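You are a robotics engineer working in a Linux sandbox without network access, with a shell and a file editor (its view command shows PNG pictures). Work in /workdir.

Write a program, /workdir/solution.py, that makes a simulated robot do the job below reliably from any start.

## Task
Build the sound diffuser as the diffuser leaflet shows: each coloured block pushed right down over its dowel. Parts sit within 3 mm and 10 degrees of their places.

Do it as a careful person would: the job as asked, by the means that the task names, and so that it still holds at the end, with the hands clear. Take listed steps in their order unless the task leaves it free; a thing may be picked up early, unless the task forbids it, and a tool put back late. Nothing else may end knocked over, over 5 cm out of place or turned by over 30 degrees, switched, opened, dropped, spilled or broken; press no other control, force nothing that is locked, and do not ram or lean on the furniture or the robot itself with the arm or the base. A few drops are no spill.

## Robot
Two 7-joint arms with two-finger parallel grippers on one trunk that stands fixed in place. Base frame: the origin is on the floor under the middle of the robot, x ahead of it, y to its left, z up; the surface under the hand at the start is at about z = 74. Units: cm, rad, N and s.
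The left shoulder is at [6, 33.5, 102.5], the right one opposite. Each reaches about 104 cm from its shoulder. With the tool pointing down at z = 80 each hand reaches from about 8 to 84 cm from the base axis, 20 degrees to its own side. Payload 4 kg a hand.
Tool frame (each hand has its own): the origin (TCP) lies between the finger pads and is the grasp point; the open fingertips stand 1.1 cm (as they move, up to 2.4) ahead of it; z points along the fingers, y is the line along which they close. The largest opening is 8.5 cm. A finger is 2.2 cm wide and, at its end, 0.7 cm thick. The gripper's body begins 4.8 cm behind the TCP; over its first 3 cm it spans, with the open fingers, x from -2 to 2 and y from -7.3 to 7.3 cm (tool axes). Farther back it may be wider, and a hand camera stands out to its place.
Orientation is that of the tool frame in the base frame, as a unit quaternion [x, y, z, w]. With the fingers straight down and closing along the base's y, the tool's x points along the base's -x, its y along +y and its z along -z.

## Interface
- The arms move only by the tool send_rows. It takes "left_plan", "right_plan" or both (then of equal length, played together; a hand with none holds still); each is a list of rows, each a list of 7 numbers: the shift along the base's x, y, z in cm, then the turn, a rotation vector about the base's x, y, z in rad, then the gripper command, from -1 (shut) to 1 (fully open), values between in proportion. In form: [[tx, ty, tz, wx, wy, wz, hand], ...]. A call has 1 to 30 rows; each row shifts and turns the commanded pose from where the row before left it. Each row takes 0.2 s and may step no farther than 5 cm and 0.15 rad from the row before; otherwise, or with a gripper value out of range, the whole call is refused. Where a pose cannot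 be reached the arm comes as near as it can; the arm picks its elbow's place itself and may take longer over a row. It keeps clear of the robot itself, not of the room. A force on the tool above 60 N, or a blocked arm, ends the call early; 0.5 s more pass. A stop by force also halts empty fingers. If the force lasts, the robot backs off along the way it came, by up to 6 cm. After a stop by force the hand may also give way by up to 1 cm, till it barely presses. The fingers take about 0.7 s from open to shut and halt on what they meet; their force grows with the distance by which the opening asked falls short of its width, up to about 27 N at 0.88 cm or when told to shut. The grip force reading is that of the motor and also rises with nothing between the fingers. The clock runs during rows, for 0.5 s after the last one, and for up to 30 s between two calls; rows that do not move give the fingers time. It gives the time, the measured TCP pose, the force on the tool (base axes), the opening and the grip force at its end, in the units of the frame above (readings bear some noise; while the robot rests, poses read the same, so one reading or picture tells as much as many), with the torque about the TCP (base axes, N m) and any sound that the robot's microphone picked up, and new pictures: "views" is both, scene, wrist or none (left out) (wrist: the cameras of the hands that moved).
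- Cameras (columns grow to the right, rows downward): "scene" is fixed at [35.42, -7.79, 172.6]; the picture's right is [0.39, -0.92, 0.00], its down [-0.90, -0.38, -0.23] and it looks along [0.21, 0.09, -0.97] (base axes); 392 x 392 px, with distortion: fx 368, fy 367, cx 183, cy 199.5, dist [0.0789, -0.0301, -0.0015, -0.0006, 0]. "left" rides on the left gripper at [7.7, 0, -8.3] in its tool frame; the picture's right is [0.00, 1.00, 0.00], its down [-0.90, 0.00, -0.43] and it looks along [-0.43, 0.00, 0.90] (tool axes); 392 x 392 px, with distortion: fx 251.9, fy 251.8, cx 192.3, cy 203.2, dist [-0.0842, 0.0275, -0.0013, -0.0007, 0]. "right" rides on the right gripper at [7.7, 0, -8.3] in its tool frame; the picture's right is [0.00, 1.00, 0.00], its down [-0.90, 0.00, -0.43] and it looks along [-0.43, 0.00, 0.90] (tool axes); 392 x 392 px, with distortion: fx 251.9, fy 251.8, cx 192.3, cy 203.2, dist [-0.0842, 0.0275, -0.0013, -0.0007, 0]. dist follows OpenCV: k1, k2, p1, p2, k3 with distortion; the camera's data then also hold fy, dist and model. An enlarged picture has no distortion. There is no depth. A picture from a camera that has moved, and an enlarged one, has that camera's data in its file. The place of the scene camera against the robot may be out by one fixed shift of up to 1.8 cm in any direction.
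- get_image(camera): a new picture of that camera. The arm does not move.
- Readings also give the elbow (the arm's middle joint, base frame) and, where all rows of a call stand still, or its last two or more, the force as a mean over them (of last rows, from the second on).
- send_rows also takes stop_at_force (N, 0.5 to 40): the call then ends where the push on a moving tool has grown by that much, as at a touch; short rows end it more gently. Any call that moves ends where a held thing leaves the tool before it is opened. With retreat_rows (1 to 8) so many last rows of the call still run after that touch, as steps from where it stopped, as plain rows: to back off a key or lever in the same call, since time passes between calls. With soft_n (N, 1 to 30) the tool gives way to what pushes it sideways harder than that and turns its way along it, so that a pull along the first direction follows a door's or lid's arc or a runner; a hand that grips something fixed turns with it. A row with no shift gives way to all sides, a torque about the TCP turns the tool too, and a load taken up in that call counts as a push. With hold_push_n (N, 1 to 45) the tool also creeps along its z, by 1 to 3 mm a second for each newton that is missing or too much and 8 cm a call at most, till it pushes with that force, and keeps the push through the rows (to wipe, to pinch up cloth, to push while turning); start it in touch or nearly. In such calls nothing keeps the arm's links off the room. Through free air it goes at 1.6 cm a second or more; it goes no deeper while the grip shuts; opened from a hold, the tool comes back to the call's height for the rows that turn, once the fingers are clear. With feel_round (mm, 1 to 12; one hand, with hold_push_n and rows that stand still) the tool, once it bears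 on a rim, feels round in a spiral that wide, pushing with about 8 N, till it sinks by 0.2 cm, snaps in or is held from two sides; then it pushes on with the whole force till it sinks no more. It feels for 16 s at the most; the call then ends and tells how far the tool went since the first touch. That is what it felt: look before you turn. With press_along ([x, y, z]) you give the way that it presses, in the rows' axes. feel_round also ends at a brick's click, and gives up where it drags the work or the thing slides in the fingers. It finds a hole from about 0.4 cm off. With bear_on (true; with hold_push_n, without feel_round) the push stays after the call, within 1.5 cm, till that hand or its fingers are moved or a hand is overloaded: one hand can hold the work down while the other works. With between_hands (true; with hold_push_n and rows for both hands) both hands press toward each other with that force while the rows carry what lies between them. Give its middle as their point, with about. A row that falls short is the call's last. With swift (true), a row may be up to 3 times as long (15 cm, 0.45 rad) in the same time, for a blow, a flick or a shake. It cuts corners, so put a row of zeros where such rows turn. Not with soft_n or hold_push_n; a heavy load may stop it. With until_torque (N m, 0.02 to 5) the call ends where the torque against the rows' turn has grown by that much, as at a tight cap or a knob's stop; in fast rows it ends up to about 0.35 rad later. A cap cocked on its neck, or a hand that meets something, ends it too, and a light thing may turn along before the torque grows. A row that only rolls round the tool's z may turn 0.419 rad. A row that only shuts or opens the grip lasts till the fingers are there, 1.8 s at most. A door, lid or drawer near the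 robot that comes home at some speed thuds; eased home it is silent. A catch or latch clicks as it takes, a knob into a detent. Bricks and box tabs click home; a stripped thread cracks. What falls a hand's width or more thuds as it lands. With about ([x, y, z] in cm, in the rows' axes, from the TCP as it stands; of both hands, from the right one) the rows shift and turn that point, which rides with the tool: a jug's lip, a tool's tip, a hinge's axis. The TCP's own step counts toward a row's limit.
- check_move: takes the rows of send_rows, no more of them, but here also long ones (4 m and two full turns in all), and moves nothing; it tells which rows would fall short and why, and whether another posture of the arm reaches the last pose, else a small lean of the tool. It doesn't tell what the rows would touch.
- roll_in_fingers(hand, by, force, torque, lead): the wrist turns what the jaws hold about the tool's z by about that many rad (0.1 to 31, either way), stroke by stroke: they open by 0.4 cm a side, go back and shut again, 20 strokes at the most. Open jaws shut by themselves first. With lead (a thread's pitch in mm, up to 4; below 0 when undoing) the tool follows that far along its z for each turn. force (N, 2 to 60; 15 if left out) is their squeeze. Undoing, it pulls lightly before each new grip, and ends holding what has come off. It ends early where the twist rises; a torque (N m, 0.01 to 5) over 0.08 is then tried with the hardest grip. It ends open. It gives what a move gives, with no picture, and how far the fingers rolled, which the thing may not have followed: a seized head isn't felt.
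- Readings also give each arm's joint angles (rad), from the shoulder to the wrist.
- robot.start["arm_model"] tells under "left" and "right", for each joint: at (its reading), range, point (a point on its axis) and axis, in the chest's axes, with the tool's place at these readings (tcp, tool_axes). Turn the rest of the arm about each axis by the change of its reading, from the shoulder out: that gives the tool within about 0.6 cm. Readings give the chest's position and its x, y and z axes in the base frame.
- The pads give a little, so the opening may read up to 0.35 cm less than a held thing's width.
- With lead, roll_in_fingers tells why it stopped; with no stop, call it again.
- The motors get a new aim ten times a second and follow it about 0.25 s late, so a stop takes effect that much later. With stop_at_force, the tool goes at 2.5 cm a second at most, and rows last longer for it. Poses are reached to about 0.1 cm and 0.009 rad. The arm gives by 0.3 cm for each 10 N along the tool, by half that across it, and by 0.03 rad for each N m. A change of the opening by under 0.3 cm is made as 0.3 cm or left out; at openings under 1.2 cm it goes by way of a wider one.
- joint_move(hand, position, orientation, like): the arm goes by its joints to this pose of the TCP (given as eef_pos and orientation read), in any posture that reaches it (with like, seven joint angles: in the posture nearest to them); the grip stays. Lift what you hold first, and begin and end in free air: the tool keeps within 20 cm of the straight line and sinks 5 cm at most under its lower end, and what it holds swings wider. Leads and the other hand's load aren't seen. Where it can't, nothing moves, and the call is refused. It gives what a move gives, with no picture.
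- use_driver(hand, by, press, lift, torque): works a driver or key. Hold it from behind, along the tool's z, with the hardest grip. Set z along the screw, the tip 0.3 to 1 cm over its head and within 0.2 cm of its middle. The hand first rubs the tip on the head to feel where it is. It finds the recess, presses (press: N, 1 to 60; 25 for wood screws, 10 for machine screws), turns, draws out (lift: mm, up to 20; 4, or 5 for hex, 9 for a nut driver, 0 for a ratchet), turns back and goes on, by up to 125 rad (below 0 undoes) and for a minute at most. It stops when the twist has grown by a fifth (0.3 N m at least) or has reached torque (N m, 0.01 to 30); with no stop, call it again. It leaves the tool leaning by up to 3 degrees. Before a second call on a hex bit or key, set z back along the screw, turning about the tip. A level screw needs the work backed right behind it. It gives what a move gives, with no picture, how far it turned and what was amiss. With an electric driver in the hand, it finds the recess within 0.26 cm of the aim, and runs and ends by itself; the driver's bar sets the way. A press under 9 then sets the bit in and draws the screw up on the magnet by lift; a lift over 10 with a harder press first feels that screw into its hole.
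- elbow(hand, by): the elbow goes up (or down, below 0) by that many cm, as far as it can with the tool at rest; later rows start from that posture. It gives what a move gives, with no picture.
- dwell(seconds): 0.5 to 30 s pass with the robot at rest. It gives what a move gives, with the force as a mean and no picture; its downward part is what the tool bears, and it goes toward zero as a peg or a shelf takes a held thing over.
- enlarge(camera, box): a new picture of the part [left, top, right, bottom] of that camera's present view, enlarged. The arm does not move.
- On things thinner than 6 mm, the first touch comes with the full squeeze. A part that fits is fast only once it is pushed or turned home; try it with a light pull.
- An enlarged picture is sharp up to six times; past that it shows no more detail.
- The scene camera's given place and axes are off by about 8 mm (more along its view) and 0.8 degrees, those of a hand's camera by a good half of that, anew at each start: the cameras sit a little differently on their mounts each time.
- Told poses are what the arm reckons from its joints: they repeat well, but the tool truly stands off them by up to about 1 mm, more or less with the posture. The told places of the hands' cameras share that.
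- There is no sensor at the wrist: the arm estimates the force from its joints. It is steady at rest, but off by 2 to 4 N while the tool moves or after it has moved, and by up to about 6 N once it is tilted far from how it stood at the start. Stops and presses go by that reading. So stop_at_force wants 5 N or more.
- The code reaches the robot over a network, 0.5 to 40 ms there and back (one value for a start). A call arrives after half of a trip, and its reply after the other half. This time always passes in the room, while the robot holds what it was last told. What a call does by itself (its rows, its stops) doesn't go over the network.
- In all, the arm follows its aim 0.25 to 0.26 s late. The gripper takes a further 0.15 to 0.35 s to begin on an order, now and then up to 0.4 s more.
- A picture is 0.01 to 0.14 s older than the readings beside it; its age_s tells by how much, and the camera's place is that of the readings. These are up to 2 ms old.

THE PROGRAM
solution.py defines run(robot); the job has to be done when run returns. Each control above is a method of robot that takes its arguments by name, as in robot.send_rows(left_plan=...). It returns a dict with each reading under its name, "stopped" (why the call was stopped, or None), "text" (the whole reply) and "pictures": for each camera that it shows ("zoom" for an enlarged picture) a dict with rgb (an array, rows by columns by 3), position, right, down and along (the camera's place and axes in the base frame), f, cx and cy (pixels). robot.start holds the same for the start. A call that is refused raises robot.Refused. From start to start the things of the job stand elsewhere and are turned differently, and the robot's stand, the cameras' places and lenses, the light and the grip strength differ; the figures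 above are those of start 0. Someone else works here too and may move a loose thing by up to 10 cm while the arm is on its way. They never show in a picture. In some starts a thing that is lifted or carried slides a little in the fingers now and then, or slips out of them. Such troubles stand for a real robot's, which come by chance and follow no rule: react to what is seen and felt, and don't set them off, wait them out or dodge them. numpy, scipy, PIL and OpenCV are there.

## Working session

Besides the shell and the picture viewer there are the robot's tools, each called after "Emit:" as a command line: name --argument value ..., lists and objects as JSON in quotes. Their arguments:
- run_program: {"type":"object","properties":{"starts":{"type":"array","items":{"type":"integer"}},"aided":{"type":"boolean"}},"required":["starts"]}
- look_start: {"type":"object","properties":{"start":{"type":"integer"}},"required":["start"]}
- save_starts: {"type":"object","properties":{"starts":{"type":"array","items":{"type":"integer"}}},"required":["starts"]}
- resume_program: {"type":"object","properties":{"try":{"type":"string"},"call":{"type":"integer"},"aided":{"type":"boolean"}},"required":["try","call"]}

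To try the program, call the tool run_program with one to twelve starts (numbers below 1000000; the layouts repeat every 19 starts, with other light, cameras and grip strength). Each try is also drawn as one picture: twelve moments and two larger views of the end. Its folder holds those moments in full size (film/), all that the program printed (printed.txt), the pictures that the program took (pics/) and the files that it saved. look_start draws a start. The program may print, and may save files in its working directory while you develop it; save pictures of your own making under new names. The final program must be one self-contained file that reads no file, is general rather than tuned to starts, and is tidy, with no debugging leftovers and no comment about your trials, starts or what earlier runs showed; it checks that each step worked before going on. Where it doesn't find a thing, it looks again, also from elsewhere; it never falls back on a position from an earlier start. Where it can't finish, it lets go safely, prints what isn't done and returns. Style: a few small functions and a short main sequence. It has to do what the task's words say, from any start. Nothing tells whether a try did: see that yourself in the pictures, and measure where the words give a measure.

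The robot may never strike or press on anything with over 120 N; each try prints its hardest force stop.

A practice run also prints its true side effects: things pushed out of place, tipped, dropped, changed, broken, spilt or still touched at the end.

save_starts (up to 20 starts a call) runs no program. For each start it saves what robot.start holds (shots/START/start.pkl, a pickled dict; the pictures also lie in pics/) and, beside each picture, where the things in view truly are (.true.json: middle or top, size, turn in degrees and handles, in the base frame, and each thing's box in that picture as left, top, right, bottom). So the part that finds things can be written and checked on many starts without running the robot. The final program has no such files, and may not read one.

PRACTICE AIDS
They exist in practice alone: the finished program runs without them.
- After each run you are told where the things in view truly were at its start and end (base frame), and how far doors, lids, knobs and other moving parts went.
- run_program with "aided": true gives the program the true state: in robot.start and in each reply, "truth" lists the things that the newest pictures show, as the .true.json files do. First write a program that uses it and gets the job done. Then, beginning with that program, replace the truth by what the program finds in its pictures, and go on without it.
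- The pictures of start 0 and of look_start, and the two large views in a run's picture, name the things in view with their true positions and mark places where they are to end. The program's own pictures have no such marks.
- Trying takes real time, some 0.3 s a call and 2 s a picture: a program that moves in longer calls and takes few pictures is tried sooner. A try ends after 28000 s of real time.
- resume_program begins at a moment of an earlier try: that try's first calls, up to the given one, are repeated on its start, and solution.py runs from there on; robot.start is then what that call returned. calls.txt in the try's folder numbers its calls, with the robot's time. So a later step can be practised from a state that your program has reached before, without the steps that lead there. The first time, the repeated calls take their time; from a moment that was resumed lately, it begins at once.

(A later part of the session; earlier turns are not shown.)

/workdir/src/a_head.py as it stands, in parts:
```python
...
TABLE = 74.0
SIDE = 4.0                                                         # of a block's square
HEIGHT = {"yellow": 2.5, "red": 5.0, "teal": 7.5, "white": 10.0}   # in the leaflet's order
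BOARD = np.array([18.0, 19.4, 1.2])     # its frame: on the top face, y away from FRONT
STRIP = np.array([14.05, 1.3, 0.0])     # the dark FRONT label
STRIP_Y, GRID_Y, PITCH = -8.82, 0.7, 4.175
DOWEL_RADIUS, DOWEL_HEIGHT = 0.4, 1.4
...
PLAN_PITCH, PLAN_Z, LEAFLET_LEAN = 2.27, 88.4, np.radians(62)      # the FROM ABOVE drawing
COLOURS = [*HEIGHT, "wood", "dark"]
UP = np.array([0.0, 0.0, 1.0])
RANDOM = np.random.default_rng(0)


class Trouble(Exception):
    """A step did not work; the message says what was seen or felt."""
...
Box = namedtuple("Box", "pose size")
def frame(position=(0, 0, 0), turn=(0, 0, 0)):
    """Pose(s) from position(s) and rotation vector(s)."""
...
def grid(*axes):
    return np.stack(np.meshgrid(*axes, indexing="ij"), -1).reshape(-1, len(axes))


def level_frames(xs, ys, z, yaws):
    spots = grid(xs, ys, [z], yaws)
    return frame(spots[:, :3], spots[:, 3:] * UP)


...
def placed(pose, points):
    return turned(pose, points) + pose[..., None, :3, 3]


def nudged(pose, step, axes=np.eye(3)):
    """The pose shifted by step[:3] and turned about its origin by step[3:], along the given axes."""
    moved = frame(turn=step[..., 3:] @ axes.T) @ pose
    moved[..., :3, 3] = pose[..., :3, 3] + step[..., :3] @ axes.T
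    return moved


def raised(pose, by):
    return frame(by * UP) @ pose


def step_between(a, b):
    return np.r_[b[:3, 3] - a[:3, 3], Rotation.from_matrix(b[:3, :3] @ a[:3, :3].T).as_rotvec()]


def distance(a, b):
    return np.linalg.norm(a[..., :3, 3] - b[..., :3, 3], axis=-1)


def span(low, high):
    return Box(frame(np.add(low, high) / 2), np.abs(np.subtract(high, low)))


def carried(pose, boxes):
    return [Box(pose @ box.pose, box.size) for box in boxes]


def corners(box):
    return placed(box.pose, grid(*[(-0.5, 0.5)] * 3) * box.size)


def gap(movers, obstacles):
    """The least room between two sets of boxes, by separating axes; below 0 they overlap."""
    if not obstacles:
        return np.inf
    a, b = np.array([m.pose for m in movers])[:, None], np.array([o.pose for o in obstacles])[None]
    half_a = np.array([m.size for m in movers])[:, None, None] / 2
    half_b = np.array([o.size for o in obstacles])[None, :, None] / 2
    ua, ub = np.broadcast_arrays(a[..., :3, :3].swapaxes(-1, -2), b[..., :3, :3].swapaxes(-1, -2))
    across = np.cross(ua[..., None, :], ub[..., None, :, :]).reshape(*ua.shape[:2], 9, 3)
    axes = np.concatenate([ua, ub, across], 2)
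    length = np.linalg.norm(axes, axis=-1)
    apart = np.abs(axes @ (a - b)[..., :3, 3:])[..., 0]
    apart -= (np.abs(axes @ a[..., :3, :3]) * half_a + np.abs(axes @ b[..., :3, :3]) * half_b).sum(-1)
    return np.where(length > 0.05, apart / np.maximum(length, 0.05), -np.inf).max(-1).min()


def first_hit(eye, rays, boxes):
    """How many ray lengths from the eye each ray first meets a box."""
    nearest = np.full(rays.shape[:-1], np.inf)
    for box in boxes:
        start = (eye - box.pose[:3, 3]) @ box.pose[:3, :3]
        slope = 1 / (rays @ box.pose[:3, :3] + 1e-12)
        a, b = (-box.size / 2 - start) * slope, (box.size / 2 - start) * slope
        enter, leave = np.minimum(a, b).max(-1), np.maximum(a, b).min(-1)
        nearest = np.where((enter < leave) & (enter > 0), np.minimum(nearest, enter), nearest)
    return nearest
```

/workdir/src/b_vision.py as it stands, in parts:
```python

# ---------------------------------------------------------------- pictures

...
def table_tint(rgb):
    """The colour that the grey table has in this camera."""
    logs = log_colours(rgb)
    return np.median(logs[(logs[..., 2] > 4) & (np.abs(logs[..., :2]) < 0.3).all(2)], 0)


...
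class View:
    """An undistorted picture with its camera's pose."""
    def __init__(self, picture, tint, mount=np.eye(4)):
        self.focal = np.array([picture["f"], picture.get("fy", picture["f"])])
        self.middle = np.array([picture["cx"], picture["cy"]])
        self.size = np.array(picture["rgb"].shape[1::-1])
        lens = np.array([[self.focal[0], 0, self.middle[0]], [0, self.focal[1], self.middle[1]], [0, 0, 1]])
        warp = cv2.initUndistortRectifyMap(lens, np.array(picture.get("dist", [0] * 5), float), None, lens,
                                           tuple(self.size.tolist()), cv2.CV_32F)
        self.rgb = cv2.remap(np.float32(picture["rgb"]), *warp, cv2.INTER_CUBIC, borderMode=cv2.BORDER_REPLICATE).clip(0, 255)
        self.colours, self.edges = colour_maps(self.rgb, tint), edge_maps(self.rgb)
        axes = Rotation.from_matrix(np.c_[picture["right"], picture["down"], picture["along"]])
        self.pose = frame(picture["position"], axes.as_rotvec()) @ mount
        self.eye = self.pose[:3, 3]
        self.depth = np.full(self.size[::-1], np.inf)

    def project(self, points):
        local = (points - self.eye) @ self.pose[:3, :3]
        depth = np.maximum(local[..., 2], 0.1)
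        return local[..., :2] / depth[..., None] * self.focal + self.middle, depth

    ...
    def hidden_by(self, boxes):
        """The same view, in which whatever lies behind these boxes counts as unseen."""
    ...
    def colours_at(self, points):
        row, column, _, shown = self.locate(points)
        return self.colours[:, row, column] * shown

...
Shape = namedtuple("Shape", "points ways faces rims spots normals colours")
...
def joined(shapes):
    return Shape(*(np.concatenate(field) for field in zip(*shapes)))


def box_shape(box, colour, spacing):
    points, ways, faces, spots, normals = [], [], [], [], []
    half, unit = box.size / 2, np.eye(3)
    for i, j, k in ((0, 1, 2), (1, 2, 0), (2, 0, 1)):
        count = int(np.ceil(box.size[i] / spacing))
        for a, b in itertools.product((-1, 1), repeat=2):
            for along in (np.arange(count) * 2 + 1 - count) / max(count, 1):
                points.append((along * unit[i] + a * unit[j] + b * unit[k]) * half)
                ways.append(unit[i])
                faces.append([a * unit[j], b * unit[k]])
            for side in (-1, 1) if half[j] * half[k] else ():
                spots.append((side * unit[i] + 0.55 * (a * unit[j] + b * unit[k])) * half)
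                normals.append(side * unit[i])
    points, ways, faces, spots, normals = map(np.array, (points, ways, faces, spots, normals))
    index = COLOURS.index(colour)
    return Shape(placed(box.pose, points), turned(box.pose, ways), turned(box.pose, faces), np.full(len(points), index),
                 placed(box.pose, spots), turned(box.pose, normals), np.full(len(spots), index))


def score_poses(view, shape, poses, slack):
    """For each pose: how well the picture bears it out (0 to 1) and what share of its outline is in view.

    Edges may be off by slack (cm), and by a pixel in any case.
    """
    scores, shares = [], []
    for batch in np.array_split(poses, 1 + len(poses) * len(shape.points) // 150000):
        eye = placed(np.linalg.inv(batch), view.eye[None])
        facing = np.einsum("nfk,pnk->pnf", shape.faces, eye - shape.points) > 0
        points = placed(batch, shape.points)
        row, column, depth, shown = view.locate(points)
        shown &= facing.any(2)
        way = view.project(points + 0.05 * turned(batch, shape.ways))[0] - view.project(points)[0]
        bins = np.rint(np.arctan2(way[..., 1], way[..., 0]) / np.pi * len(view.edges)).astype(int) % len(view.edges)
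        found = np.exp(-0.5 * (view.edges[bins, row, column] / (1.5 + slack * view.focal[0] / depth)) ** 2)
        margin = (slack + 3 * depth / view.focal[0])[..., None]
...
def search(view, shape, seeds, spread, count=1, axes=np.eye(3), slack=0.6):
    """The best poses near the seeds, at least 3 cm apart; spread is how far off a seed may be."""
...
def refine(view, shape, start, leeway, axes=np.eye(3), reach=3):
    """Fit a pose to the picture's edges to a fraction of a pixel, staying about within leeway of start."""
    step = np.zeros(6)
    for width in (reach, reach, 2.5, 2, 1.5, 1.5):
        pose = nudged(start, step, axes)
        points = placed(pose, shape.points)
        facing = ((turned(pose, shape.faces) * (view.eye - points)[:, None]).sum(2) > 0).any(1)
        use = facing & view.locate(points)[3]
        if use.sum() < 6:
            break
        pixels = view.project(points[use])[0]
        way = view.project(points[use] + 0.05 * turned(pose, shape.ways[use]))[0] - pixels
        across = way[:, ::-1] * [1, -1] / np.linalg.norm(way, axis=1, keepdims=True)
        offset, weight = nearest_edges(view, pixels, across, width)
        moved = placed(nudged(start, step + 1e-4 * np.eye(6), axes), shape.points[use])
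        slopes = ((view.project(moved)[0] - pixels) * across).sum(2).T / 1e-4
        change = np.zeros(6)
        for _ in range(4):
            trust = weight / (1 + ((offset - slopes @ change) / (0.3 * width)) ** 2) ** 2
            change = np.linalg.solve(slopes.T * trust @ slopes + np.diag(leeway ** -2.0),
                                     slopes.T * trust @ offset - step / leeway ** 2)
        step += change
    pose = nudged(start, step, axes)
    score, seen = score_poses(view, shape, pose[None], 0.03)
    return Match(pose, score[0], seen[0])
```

```bash
cd /workdir; python - <<'E'
import re
s=open('src/a_head.py').read()
s=s.replace('''def step_between(a, b):''','''def at_least(pose, height):
    return raised(pose, max(0.0, height - pose[2, 3]))


def step_between(a, b):''')
s=s.replace('''def span(low, high):''','''def unit(vectors):
    return vectors / np.linalg.norm(vectors, axis=-1, keepdims=True)


def span(low, high):''')
s=s.replace('''def corners(box):''','''def padded(boxes, margin):
    return [Box(box.pose, box.size + 2 * margin) for box in boxes]


def corners(box):''')
old=s[s.index('def gap('):s.index('def first_hit')]
new='''def gap(movers, obstacles):
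    """The least room between two sets of boxes, by separating axes; below 0 they overlap."""
    a, half_a = np.array([box.pose for box in movers]), np.array([box.size for box in movers]) / 2
    b, half_b = np.array([box.pose for box in obstacles]), np.array([box.size for box in obstacles]) / 2
    rough = distance(a[:, None], b) - np.linalg.norm(half_a, axis=1)[:, None] - np.linalg.norm(half_b, axis=1)
    i, j = np.nonzero(rough < 5)
    turn_a, turn_b = a[i, :3, :3], b[j, :3, :3]
    across = np.cross(turn_a[..., None], turn_b[:, :, None], axis=1).reshape(-1, 3, 9)
    axes = np.concatenate([turn_a, turn_b, across], 2).swapaxes(1, 2)
    length = np.linalg.norm(axes, axis=2)
    apart = np.abs(axes @ (a[i] - b[j])[:, :3, 3:])[..., 0]
    apart -= (np.abs(axes @ turn_a) * half_a[i, None] + np.abs(axes @ turn_b) * half_b[j, None]).sum(2)
    return np.where(length > 0.05, apart / np.maximum(length, 0.05), -np.inf).max(1).min(initial=5.0)


'''
s=s.replace(old,new)
s=s.replace("RANDOM = np.random.default_rng(0)","RANDOM = np.random.default_rng(0)\ninverse = np.linalg.inv")
open('src/a_head.py','w').write(s)

s=open('src/b_vision.py').read()
s=s.replace("np.linalg.inv(","inverse(").replace("half, unit = box.size / 2, np.eye(3)","half, axis = box.size / 2, np.eye(3)").replace("unit[","axis[")
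s=s.replace('''    def project(self, points):''','''    def moved(self, shift):
        other = copy.copy(self)
        other.pose = shift @ self.pose
        return other

    @property
    def eye(self):
        return self.pose[:3, 3]

    def project(self, points):''').replace("        self.eye = self.pose[:3, 3]\n","")
s=s.replace("across = way[:, ::-1] * [1, -1] / np.linalg.norm(way, axis=1, keepdims=True)","across = unit(way[:, ::-1] * [1, -1])")
open('src/b_vision.py','w').write(s)
E
cat > src/c_things.py <<'E'

# ---------------------------------------------------------------- the things on the table

SLIDING = np.array([0.5, 0.5, 0, 0, 0, 0.1])                   # how far off a seed on the table may be
RESTING = np.array([1, 1, 0.03, 0.002, 0.002, 0.3])            # leeway of a thing on a level face
LOOSE = np.array([1, 1, 1, 0.3, 0.3, 0.3])


class Block:
    """A block; the z axis of its pose runs from the end with the hole to the top."""

    def __init__(self, colour, pose):
        self.colour, self.pose = colour, pose
        self.size = np.array([SIDE, SIDE, HEIGHT[colour]])

    def match_near(self, view, spread=SLIDING, leeway=RESTING, axes=np.eye(3)):
        seeds = nudged(self.pose, np.r_[np.zeros((1, 6)), RANDOM.normal(size=(300, 6))] * spread, axes)
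        rough = search(view, ROUGH[self.colour], seeds, spread / 2, axes=axes, slack=0.3)[0]
        return refine(view, FINE[self.colour], rough, leeway, axes)


ROUGH = {colour: box_shape(Block(colour, np.eye(4)), colour, 1.4) for colour in HEIGHT}
FINE = {colour: box_shape(Block(colour, np.eye(4)), colour, 0.4) for colour in HEIGHT}


def cell_frame(cell, height=0.0):
    return frame([(cell[0] - 1.5) * PITCH, (cell[1] - 1.5) * PITCH + GRID_Y, height])


def dowel_shape(cell, eye):
    """The outline that a dowel has from the eye, all in the board's frame."""
    foot = cell_frame(cell)[:3, 3]
    towards = np.arctan2(*(eye - foot)[1::-1])
    angles = towards + np.array([-1.57, -1.57, 1.57, 1.57, -0.6, 0, 0.6, 2.54, 3.14, 3.74])
    outward = np.c_[np.cos(angles), np.sin(angles), 0 * angles]
    points = foot + outward * DOWEL_RADIUS + np.outer([0.3, 0.6, 0.3, 0.6, 0, 0, 0, 1, 1, 1], UP) * DOWEL_HEIGHT
    points[7:] -= 0.08 * outward[7:]
    ways = np.r_[[UP] * 4, np.cross(UP, outward[4:])]
    return Shape(points, ways, np.tile(UP, (10, 2, 1)), np.zeros(10, int), np.zeros((0, 3)), np.zeros((0, 3)), np.zeros(0, int))


class Board:
    """The backboard with the blocks that sit on it."""
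    PLATE = Box(frame(-BOARD[2] / 2 * UP), BOARD)
    BARE = np.c_[grid([-8, -4.2, 0, 4.2, 8], [-7.5, -3.5, 0.7, 4.9, 9]), np.zeros(25)]      # spots between the dowels

    def __init__(self):
        self.pose = None
        self.seated = {}        # cell: its block, in the board's frame

    def boxes(self):
        dowels = [Box(cell_frame(cell, DOWEL_HEIGHT / 2), np.array([2 * DOWEL_RADIUS] * 2 + [DOWEL_HEIGHT]))
                  for cell in CELLS if cell not in self.seated]
        return carried(self.pose, [self.PLATE, *self.seated.values(), *dowels])

    def shape(self, view, pose, spacing):
        """What the view shows of the board if it lies about at this pose."""
        eye = placed(inverse(pose), view.eye[None])[0]
        plate = box_shape(self.PLATE, "wood", spacing)
        parts = [plate._replace(spots=self.BARE, normals=np.tile(UP, (25, 1)), colours=np.full(25, plate.colours[0])),
                 box_shape(Box(frame([0, STRIP_Y, 0]), STRIP), "dark", spacing)]
        parts += [box_shape(block, block.colour, spacing * 1.5) for block in self.seated.values()]
        parts += [dowel_shape(cell, eye) for cell in CELLS if cell not in self.seated and spacing < 1]
        shape = joined(parts)
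        edge, spot = (first_hit(eye, points - eye, self.seated.values()) > 0.995 for points in (shape.points, shape.spots))
        edge &= shape.points[:, 2] > -0.01
        return Shape(*(field[edge] for field in shape[:4]), *(field[spot] for field in shape[4:]))

    def match_near(self, view, guess, off=1.0, leeway=RESTING):
        """Fit the board to a view, from a pose that is good to about off (cm)."""
        spread = np.array([0.5, 0.5, 0.3 * leeway[2], 0, 0, 0.03]) * off
        seeds = nudged(guess, np.r_[np.zeros((1, 6)), RANDOM.normal(size=(300, 6))] * spread)
        rough = search(view, self.shape(view, guess, 0.99), seeds, spread / 2, slack=0.3 * off)[0]
        return refine(view, self.shape(view, rough, 0.4), rough, leeway)

    def candidates(self, view):
        """Rough poses of the board in a view of the whole table, the likeliest first."""
        middles = level_frames(np.arange(28, 88, 1.5), np.arange(-40, 40, 1.5), TABLE + BOARD[2], [0])
        if self.seated:
            middles = middles[distance(middles, self.pose) < 13]
        else:
            probes = np.c_[grid(*[np.linspace(-7, 7, 7)] * 2), np.zeros(49)]
            woody = view.colours_at(placed(middles, probes))[COLOURS.index("wood")].mean(1)
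            middles = middles[np.argsort(-woody)[:200]]
        matches = []
        for quarter in range(4):
            yaws = np.radians(90 * quarter + np.arange(-42, 45, 6))
            seeds = (middles[:, None] @ frame(turn=np.outer(yaws, UP))).reshape(-1, 4, 4)
            shape = self.shape(view, middles[len(middles) // 2] @ frame(turn=yaws[7] * UP), 2.5)
            for rough in search(view, shape, seeds, SLIDING * [1, 1, 0, 0, 0, 0.4], count=2, slack=0.8):
                matches.append(self.match_near(view, rough))
        return [match.pose for match in sorted(matches, key=lambda match: -match.score * min(1, match.seen + 0.4))]


def resting_blocks(view, colour, lying=False):
    """Matches for the blocks of a colour that stand (or lie) on the table."""
    height = TABLE + (SIDE if lying else HEIGHT[colour]) / 2
    middles = level_frames(np.arange(18, 92, 1.1), np.arange(-55, 55, 1.1), height, [0])
    probes = np.r_[np.eye(3), -np.eye(3)] * 0.9
    middles = middles[view.colours_at(placed(middles, probes))[COLOURS.index(colour)].mean(1) > 0.45]
    if not len(middles):
        return []
    turns = frame(turn=np.outer(np.radians(np.arange(0, 180 if lying else 90, 15)), UP))
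    if lying:
        turns = turns @ frame(turn=[0, np.pi / 2, 0])
    poses = search(view, ROUGH[colour], (middles[:, None] @ turns).reshape(-1, 4, 4), SLIDING, count=10)
    return [refine(view, FINE[colour], pose, RESTING) for pose in poses]


def plan_spots():
    """Spots in the leaflet's drawing: nine in each cell, and some on the FRONT label."""
    cells = (np.array(CELLS)[:, None] - 1.5 + grid(*[(-0.3, 0, 0.3)] * 2)).reshape(-1, 2)
    label = grid(np.linspace(-1.5, 1.5, 7), [(STRIP_Y - GRID_Y) / PITCH])
    return np.pad(np.r_[cells, label] * PLAN_PITCH, ((0, 0), (0, 1)))


def read_plan(view, near=None):
    """The pose of the leaflet's FROM ABOVE drawing, its colour for each cell, and how sure that is."""
    lean = frame(turn=-np.pi / 2 * UP) @ frame(turn=[LEAFLET_LEAN, 0, 0])
    spots = plan_spots()

    def read(poses):
        found = view.colours_at(placed(poses, spots))
        cells = found[:4, :, :144].reshape(4, len(poses), 16, 9).mean(3)
        fours = np.sort(cells, 2)[..., -4:].mean((0, 2))
        return cells, fours + 0.1 * found[COLOURS.index("dark"), :, 144:].mean(1)

    if near is None:
        poses = level_frames(np.arange(60, 110, 0.8), np.arange(-45, 35, 0.8), PLAN_Z, [0]) @ lean
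        poses = poses[view.colours_at(placed(poses, spots[4:144:9]))[:3].max(2).min(0) > 0.5]
        poses = np.concatenate([nudged(poses, np.r_[np.zeros(5), yaw]) for yaw in np.radians(np.arange(-24, 25, 8))])
        if not len(poses):
            return None, {}, 0.0
        near = poses[read(poses)[1].argmax()]
    for scale in (1, 0.6, 0.3, 0.2):
        steps = RANDOM.normal(size=(300, 6)) * SLIDING * scale
        near = nudged(near, steps[np.argsort(-read(nudged(near, steps))[1])[:8]].mean(0))
    cells = read(near[None])[0][:, 0]
    plan = {cell: COLOURS[index] for cell, index in zip(CELLS, cells.argmax(0))}
    even = all(list(plan.values()).count(colour) == 4 for colour in HEIGHT)
    return near, plan, even * np.diff(np.sort(cells, 0)[-2:], axis=0).min()


def stand_boxes(drawing):
    """The leaflet and its stand, from the pose of its drawing."""
    level = drawing @ frame(turn=[-LEAFLET_LEAN, 0, 0])
    return carried(drawing, [span([-34.5, -7.5, -3], [9.5, 24.5, 0.2])]) + \
        carried(level, [span([-35.5, -4.4, TABLE - PLAN_Z], [10.5, 16, -6.5])])
E
cat > src/d_arm.py <<'E'


# ---------------------------------------------------------------- the arms

SHOULDER = np.array([6, 33.5, 102.5])
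UPPER_ARM, FOREARM, WRIST, ELBOW_OUT = 42.1, 31.4, 30.95, np.radians(33)
WIDE, OPEN, AJAR, SHUT = 8.5, 5.6, 4.8, 0.0     # openings: to look, to take a block, to let it go, to hold it
FINGERTIP = 2.25                                # ahead of the TCP while a block is held
TRAVEL_Z = 90.0                                 # an empty hand clears all blocks at this height


def tool_frame(position, heading, tilt=0.0):
    """Fingers down, leaning by tilt towards the heading, which is the way the hand camera looks."""
    return frame(position, heading * UP) @ frame(turn=[0, np.pi - tilt, 0])


def hand_boxes(opening):
    """Fingers, palm, wrist, camera and wrist housing, in the tool frame."""
    tip, half = np.interp(opening, [SIDE, 5.4, WIDE], [FINGERTIP, 2.0, 1.1]), max(opening, SIDE) / 2
    links = ((1.1, 0.8, 0, 1), (1.1, 1.5, 1, 3.8), (2, 3.1, 3.8, 7))
    fingers = [span([-width, side * half, tip - start], [width, side * (half + thickness), tip - end])
               for side in (-1, 1) for width, thickness, start, end in links]
    return fingers + [span([-2, -7, -10], [2, 7, -4.8]), span([-5.5, -4.5, -35], [4.5, 4.5, -7]),
                      span([4, -1.7, -12], [10.5, 1.7, -7.3]), span([3.5, -5.3, -17], [8.5, 5.3, -13.5])]


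class Hand:
    """One arm with its gripper and camera."""

    def __init__(self, robot, side):
        self.robot, self.side, self.sign = robot, side, 1 if side == "left" else -1
        self.shoulder = SHOULDER * [1, self.sign, 1]
        self.home = tool_frame([36, self.sign * 42, 103], self.sign * 0.9)
        self.tint = table_tint(robot.start["pictures"][side]["rgb"])
        self.mount, self.calibrated = np.eye(4), False      # the camera's true pose in its told one
        self.opening, self.load = WIDE, None                # the load is a block in the tool frame
        self.note(robot.start)
        self.aim = self.pose

    def note(self, reply):
        turn = Rotation.from_quat(reply[f"{self.side}_orientation"]).as_rotvec()
        self.pose = frame(reply[f"{self.side}_eef_pos"], turn)
        self.gripping = abs(reply[f"{self.side}_opening"] - SIDE) < 0.4 and reply[f"{self.side}_grasp_force"] > 8

    def boxes(self):
        return hand_boxes(self.opening) + ([self.load] if self.load else [])

    def strain(self, poses):
        """How awkward each pose is for the arm; infinite where it is out of reach."""
        line = poses[..., :3, 3] - WRIST * poses[..., :3, 2] - self.shoulder
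        length, way = np.linalg.norm(line, axis=-1, keepdims=True), unit(line)
        sideways = unit(np.cross(UP, way))
        out = np.cos(ELBOW_OUT) * np.cross(way, sideways) + self.sign * np.sin(ELBOW_OUT) * sideways
        along = (UPPER_ARM ** 2 - FOREARM ** 2 + length ** 2) / (2 * length)
        forearm = unit(line - along * way - np.sqrt(np.maximum(UPPER_ARM ** 2 - along ** 2, 0)) * out)
        x, y, z = np.moveaxis(np.einsum("...k,...kj->...j", forearm, poses[..., :3, :3]), -1, 0)
        length, bend, roll = length[..., 0], np.arccos(z.clip(-1, 1)), np.arctan2(-self.sign * y, -x) % (2 * np.pi)
        reached = (30 < length) & (length < 71.8) & (0.4 < bend) & (bend < 1.95) & (0.2 < roll) & (roll < 4.6)
        return np.where(reached, (np.maximum(length - 66, 0) / 5) ** 2 + ((roll - 1.2) / 2) ** 2, np.inf)

    def between(self, start, goal, pace):
        """Poses on the straight way to the goal, turning the way round that the wrist allows."""
        headings = self.sign * ((self.sign * np.arctan2(-np.r_[start[0, 1], goal[0, 1]], np.r_[start[1, 1], goal[1, 1]])
                                 + 1.3) % (2 * np.pi) - 1.3)
        first, last = frame(turn=np.outer(-headings, UP)) @ [start, goal]
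        lean, swing = step_between(first, last)[3:], headings[1] - headings[0]
        count = int(max(distance(start, goal), 32 * np.linalg.norm(lean) + 32 * abs(swing) * 0, 32 * np.hypot(swing, np.linalg.norm(lean))) / pace) + 1
        share = np.arange(1, count + 1)[:, None] / count
        poses = frame(turn=(headings[0] + share * swing) * UP) @ frame(turn=share * lean) @ first
        poses[:, :3, 3] = start[:3, 3] + share * (goal - start)[:3, 3]
        return poses

    def rows(self, poses):
        grip = float(np.interp(self.opening, [SHUT, 4.3, 5.42, 6.44, WIDE], [-1, 0, 0.27, 0.5, 1]))
        return [[*step_between(a, b).tolist(), grip] for a, b in zip([self.aim, *poses], poses)]

    def can_reach(self, goals):
        poses = np.concatenate([self.between(a, b, 25) for a, b in zip([self.aim, *goals], goals)])
        return "every row is in reach" in self.robot.check_move(**{f"{self.side}_plan": self.rows(poses[:30])})["text"]

    def send(self, poses, **options):
        """Drive through the poses and keep track of the commanded one; gives the last reply."""
        for first in range(0, len(poses), 30):
            part = poses[first:first + 30]
            reply = self.robot.send_rows(**{f"{self.side}_plan": self.rows(part)}, **options)
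            self.note(reply)
            self.aim = self.commanded(part, reply["stopped"])
            if self.load and not self.gripping:
                raise Trouble(f"the {self.load.colour} block slipped out of the fingers")
            if reply["stopped"]:
                break
        return reply

    def commanded(self, poses, stopped):
        if not stopped:
            return nudged(poses[-1], 0.15 * step_between(poses[-1], self.pose))
        if "on the row's line" not in stopped:
            return self.pose
        line = (poses[-1] - self.aim)[:3, 3]
        share = line @ (self.pose - self.aim)[:3, 3] / (line @ line + 1e-9)
        return nudged(self.aim, share * step_between(self.aim, poses[-1]))

    def move(self, goal):
        reply = self.send(self.between(self.aim, goal, 2.5 if self.load else 4.5))
        if reply["stopped"] or distance(self.pose, goal) > 1:
            self.aim = self.pose
            raise Trouble(f"the {self.side} hand did not get where it should: {reply['stopped']}")

    def travel(self, goal, obstacles, floor=TRAVEL_Z):
        """Rise, then go across to the goal or above it, as low as the obstacles allow."""
        for height in np.arange(floor, 116, 1.2):
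            start, end = at_least(self.aim, height), at_least(goal, height)
            if all(gap(carried(pose, self.boxes()), obstacles) > 0.8 for pose in self.between(start, end, 2.0)[::-1]):
                if distance(start, self.aim) > 0.3:
                    self.move(start)
                return self.move(end)
        raise Trouble(f"the {self.side} hand has no clear way")

    def lower(self, goal):
        """Go gently to the goal or a first touch; gives how far above the goal that ends."""
        self.send(self.between(self.aim, goal, 0.3), stop_at_force=6)
        return self.pose[2, 3] - goal[2, 3]

    def feel_for_dowel(self):
        self.send([self.aim] * 2, hold_push_n=10, feel_round=4, press_along=[0, 0, -1])

    def set_fingers(self, opening):
        self.opening, self.load = opening, None
        self.send([self.aim] * 5)

    def look(self):
        """A view from the hand camera, with the hand at rest."""
        reply = self.send([self.aim], views="wrist")
        view = View(reply["pictures"][self.side], self.tint, self.mount)
        return view.hidden_by(carried(self.pose, hand_boxes(self.opening)))

    def viewpoint(self, spot, swing, height, obstacles):
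        """A pose that shows the spot from that far above, turned outwards by swing; None if there is none."""
        outward = unit((spot - self.shoulder) * [1, 1, 0])
        heading = np.arctan2(outward[1], outward[0]) + self.sign * swing
        for lean in np.radians([0, 10, 20, 30, 40]):
            pose = frame(spot, lean * np.cross(outward, UP)) @ tool_frame(height / np.cos(lean) * UP, heading)
            if self.strain(pose) < 4 and gap(carried(pose, hand_boxes(WIDE)), obstacles) > 2 and self.can_reach([pose]):
                return pose
        return None
E
python - <<'E'
import pickle,numpy as np
for s in range(19):
    d=pickle.load(open(f'/workdir/shots/{s}/start.pkl','rb'))
    print(s,d['left_eef_pos'],d['left_orientation'],d['right_eef_pos'],d['right_orientation'],d['pictures']['scene']['position'],round(d['pictures']['scene']['f']),round(d['pictures']['left']['f']),d['chest position'])
E
```

```text
0 [51.67, 16.89, 103.39] [0.0, 1.0, 0.0, 0.0] [55.58, -29.48, 97.94] [0.002, 1.0, 0.001, -0.001] [ 35.42  -7.79 172.6 ] 368 252 [-0.0, -0.01, 102.48]
1 [43.39, 15.16, 107.09] [0.0, 1.0, 0.0, 0.0] [46.74, -27.88, 104.45] [0.0, 1.0, 0.001, 0.0] [ 26.69  -3.8  174.41] 379 252 [-0.0, -0.01, 102.5]
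2 [50.59, 19.84, 104.76] [-0.001, 1.0, 0.0, -0.001] [54.83, -30.48, 97.89] [0.001, 1.0, 0.0, 0.0] [ 27.88 -16.64 208.03] 550 252 [-0.01, -0.01, 102.49]
3 [46.61, 57.65, 103.02] [0.0, 1.0, 0.0, 0.0] [55.9, -33.61, 99.89] [0.0, 1.0, 0.0, 0.0] [ 41.84   7.2  185.45] 472 252 [-0.0, 0.01, 102.49]
4 [52.08, 15.63, 100.86] [-0.001, 1.0, 0.0, 0.0] [48.59, -31.09, 103.68] [-0.001, 1.0, 0.0, 0.001] [ 42.85 -19.43 168.54] 396 252 [-0.01, 0.01, 102.49]
5 [53.35, 26.07, 100.54] [-0.001, 1.0, 0.0, 0.0] [50.0, -21.39, 105.99] [0.0, 1.0, 0.0, 0.001] [ 24.69   1.05 173.59] 383 252 [-0.01, -0.01, 102.49]
6 [52.67, 13.14, 101.33] [0.0, 1.0, 0.001, 0.0] [49.88, -21.57, 101.28] [-0.001, 1.0, 0.0, 0.001] [ 44.84 -21.37 173.96] 439 252 [-0.01, 0.02, 102.48]
7 [42.7, 17.1, 106.37] [-0.001, 1.0, 0.0, 0.0] [49.06, -23.38, 104.2] [0.0, 1.0, 0.0, 0.001] [ 39.74   5.92 171.34] 410 252 [-0.0, 0.01, 102.49]
8 [50.66, 19.71, 104.11] [0.0, 1.0, 0.0, 0.0] [55.33, -29.46, 98.69] [-0.001, 1.0, 0.0, 0.001] [ 28.71  -8.48 167.09] 361 252 [-0.0, -0.01, 102.48]
9 [49.13, 23.27, 102.18] [0.0, 1.0, 0.0, 0.001] [53.13, -11.33, 98.4] [0.001, 1.0, 0.0, 0.001] [ 41.91   4.22 175.11] 365 252 [-0.01, 0.0, 102.49]
10 [50.52, 19.89, 98.73] [0.0, 1.0, 0.0, 0.0] [48.99, -23.55, 101.4] [0.0, 1.0, 0.0, 0.001] [ 41.74  -5.39 169.48] 371 252 [-0.0, -0.01, 102.48]
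11 [43.81, 13.94, 107.46] [0.0, 1.0, 0.0, 0.0] [54.95, -38.57, 98.29] [0.0, 1.0, 0.0, 0.001] [3.0170e+01 2.0000e-02 1.7156e+02] 400 252 [0.01, -0.02, 102.46]
12 [52.86, 12.86, 101.24] [-0.001, 1.0, 0.0, 0.001] [46.3, -28.53, 105.52] [0.0, 1.0, 0.0, 0.001] [ 40.59 -19.71 169.15] 372 252 [0.01, -0.0, 102.48]
13 [50.34, 20.51, 99.82] [-0.001, 1.0, 0.0, 0.0] [50.37, -20.55, 102.5] [0.0, 1.0, 0.0, 0.0] [ 28.2    5.22 169.02] 363 252 [-0.02, -0.0, 102.49]
14 [53.36, 10.46, 97.81] [0.0, 1.0, 0.0, 0.0] [41.55, -19.59, 108.09] [-0.001, 1.0, 0.001, -0.001] [ 41.61 -16.34 171.37] 358 252 [-0.0, -0.0, 102.47]
15 [50.47, 20.16, 100.57] [0.0, 1.0, 0.0, 0.0] [43.76, -14.1, 108.27] [0.0, 1.0, 0.0, 0.0] [ 46.62   4.77 170.52] 343 252 [0.0, -0.01, 102.48]
16 [49.45, 22.62, 97.99] [0.0, 1.0, 0.0, 0.001] [48.68, -24.19, 98.43] [0.0, 1.0, 0.0, 0.001] [ 37.27  -5.19 178.6 ] 333 252 [0.01, -0.01, 102.49]
17 [43.25, 15.59, 108.32] [0.0, 1.0, 0.0, 0.0] [48.38, -24.74, 100.92] [0.0, 1.0, 0.001, 0.001] [ 31.11  -2.47 168.39] 407 252 [-0.01, -0.0, 102.48]
18 [52.57, 13.75, 101.4] [-0.001, 1.0, -0.001, 0.001] [45.98, -29.0, 104.39] [0.0, 1.0, 0.0, 0.0] [ 37.61 -18.85 170.19] 365 252 [-0.0, 0.0, 102.49]
```

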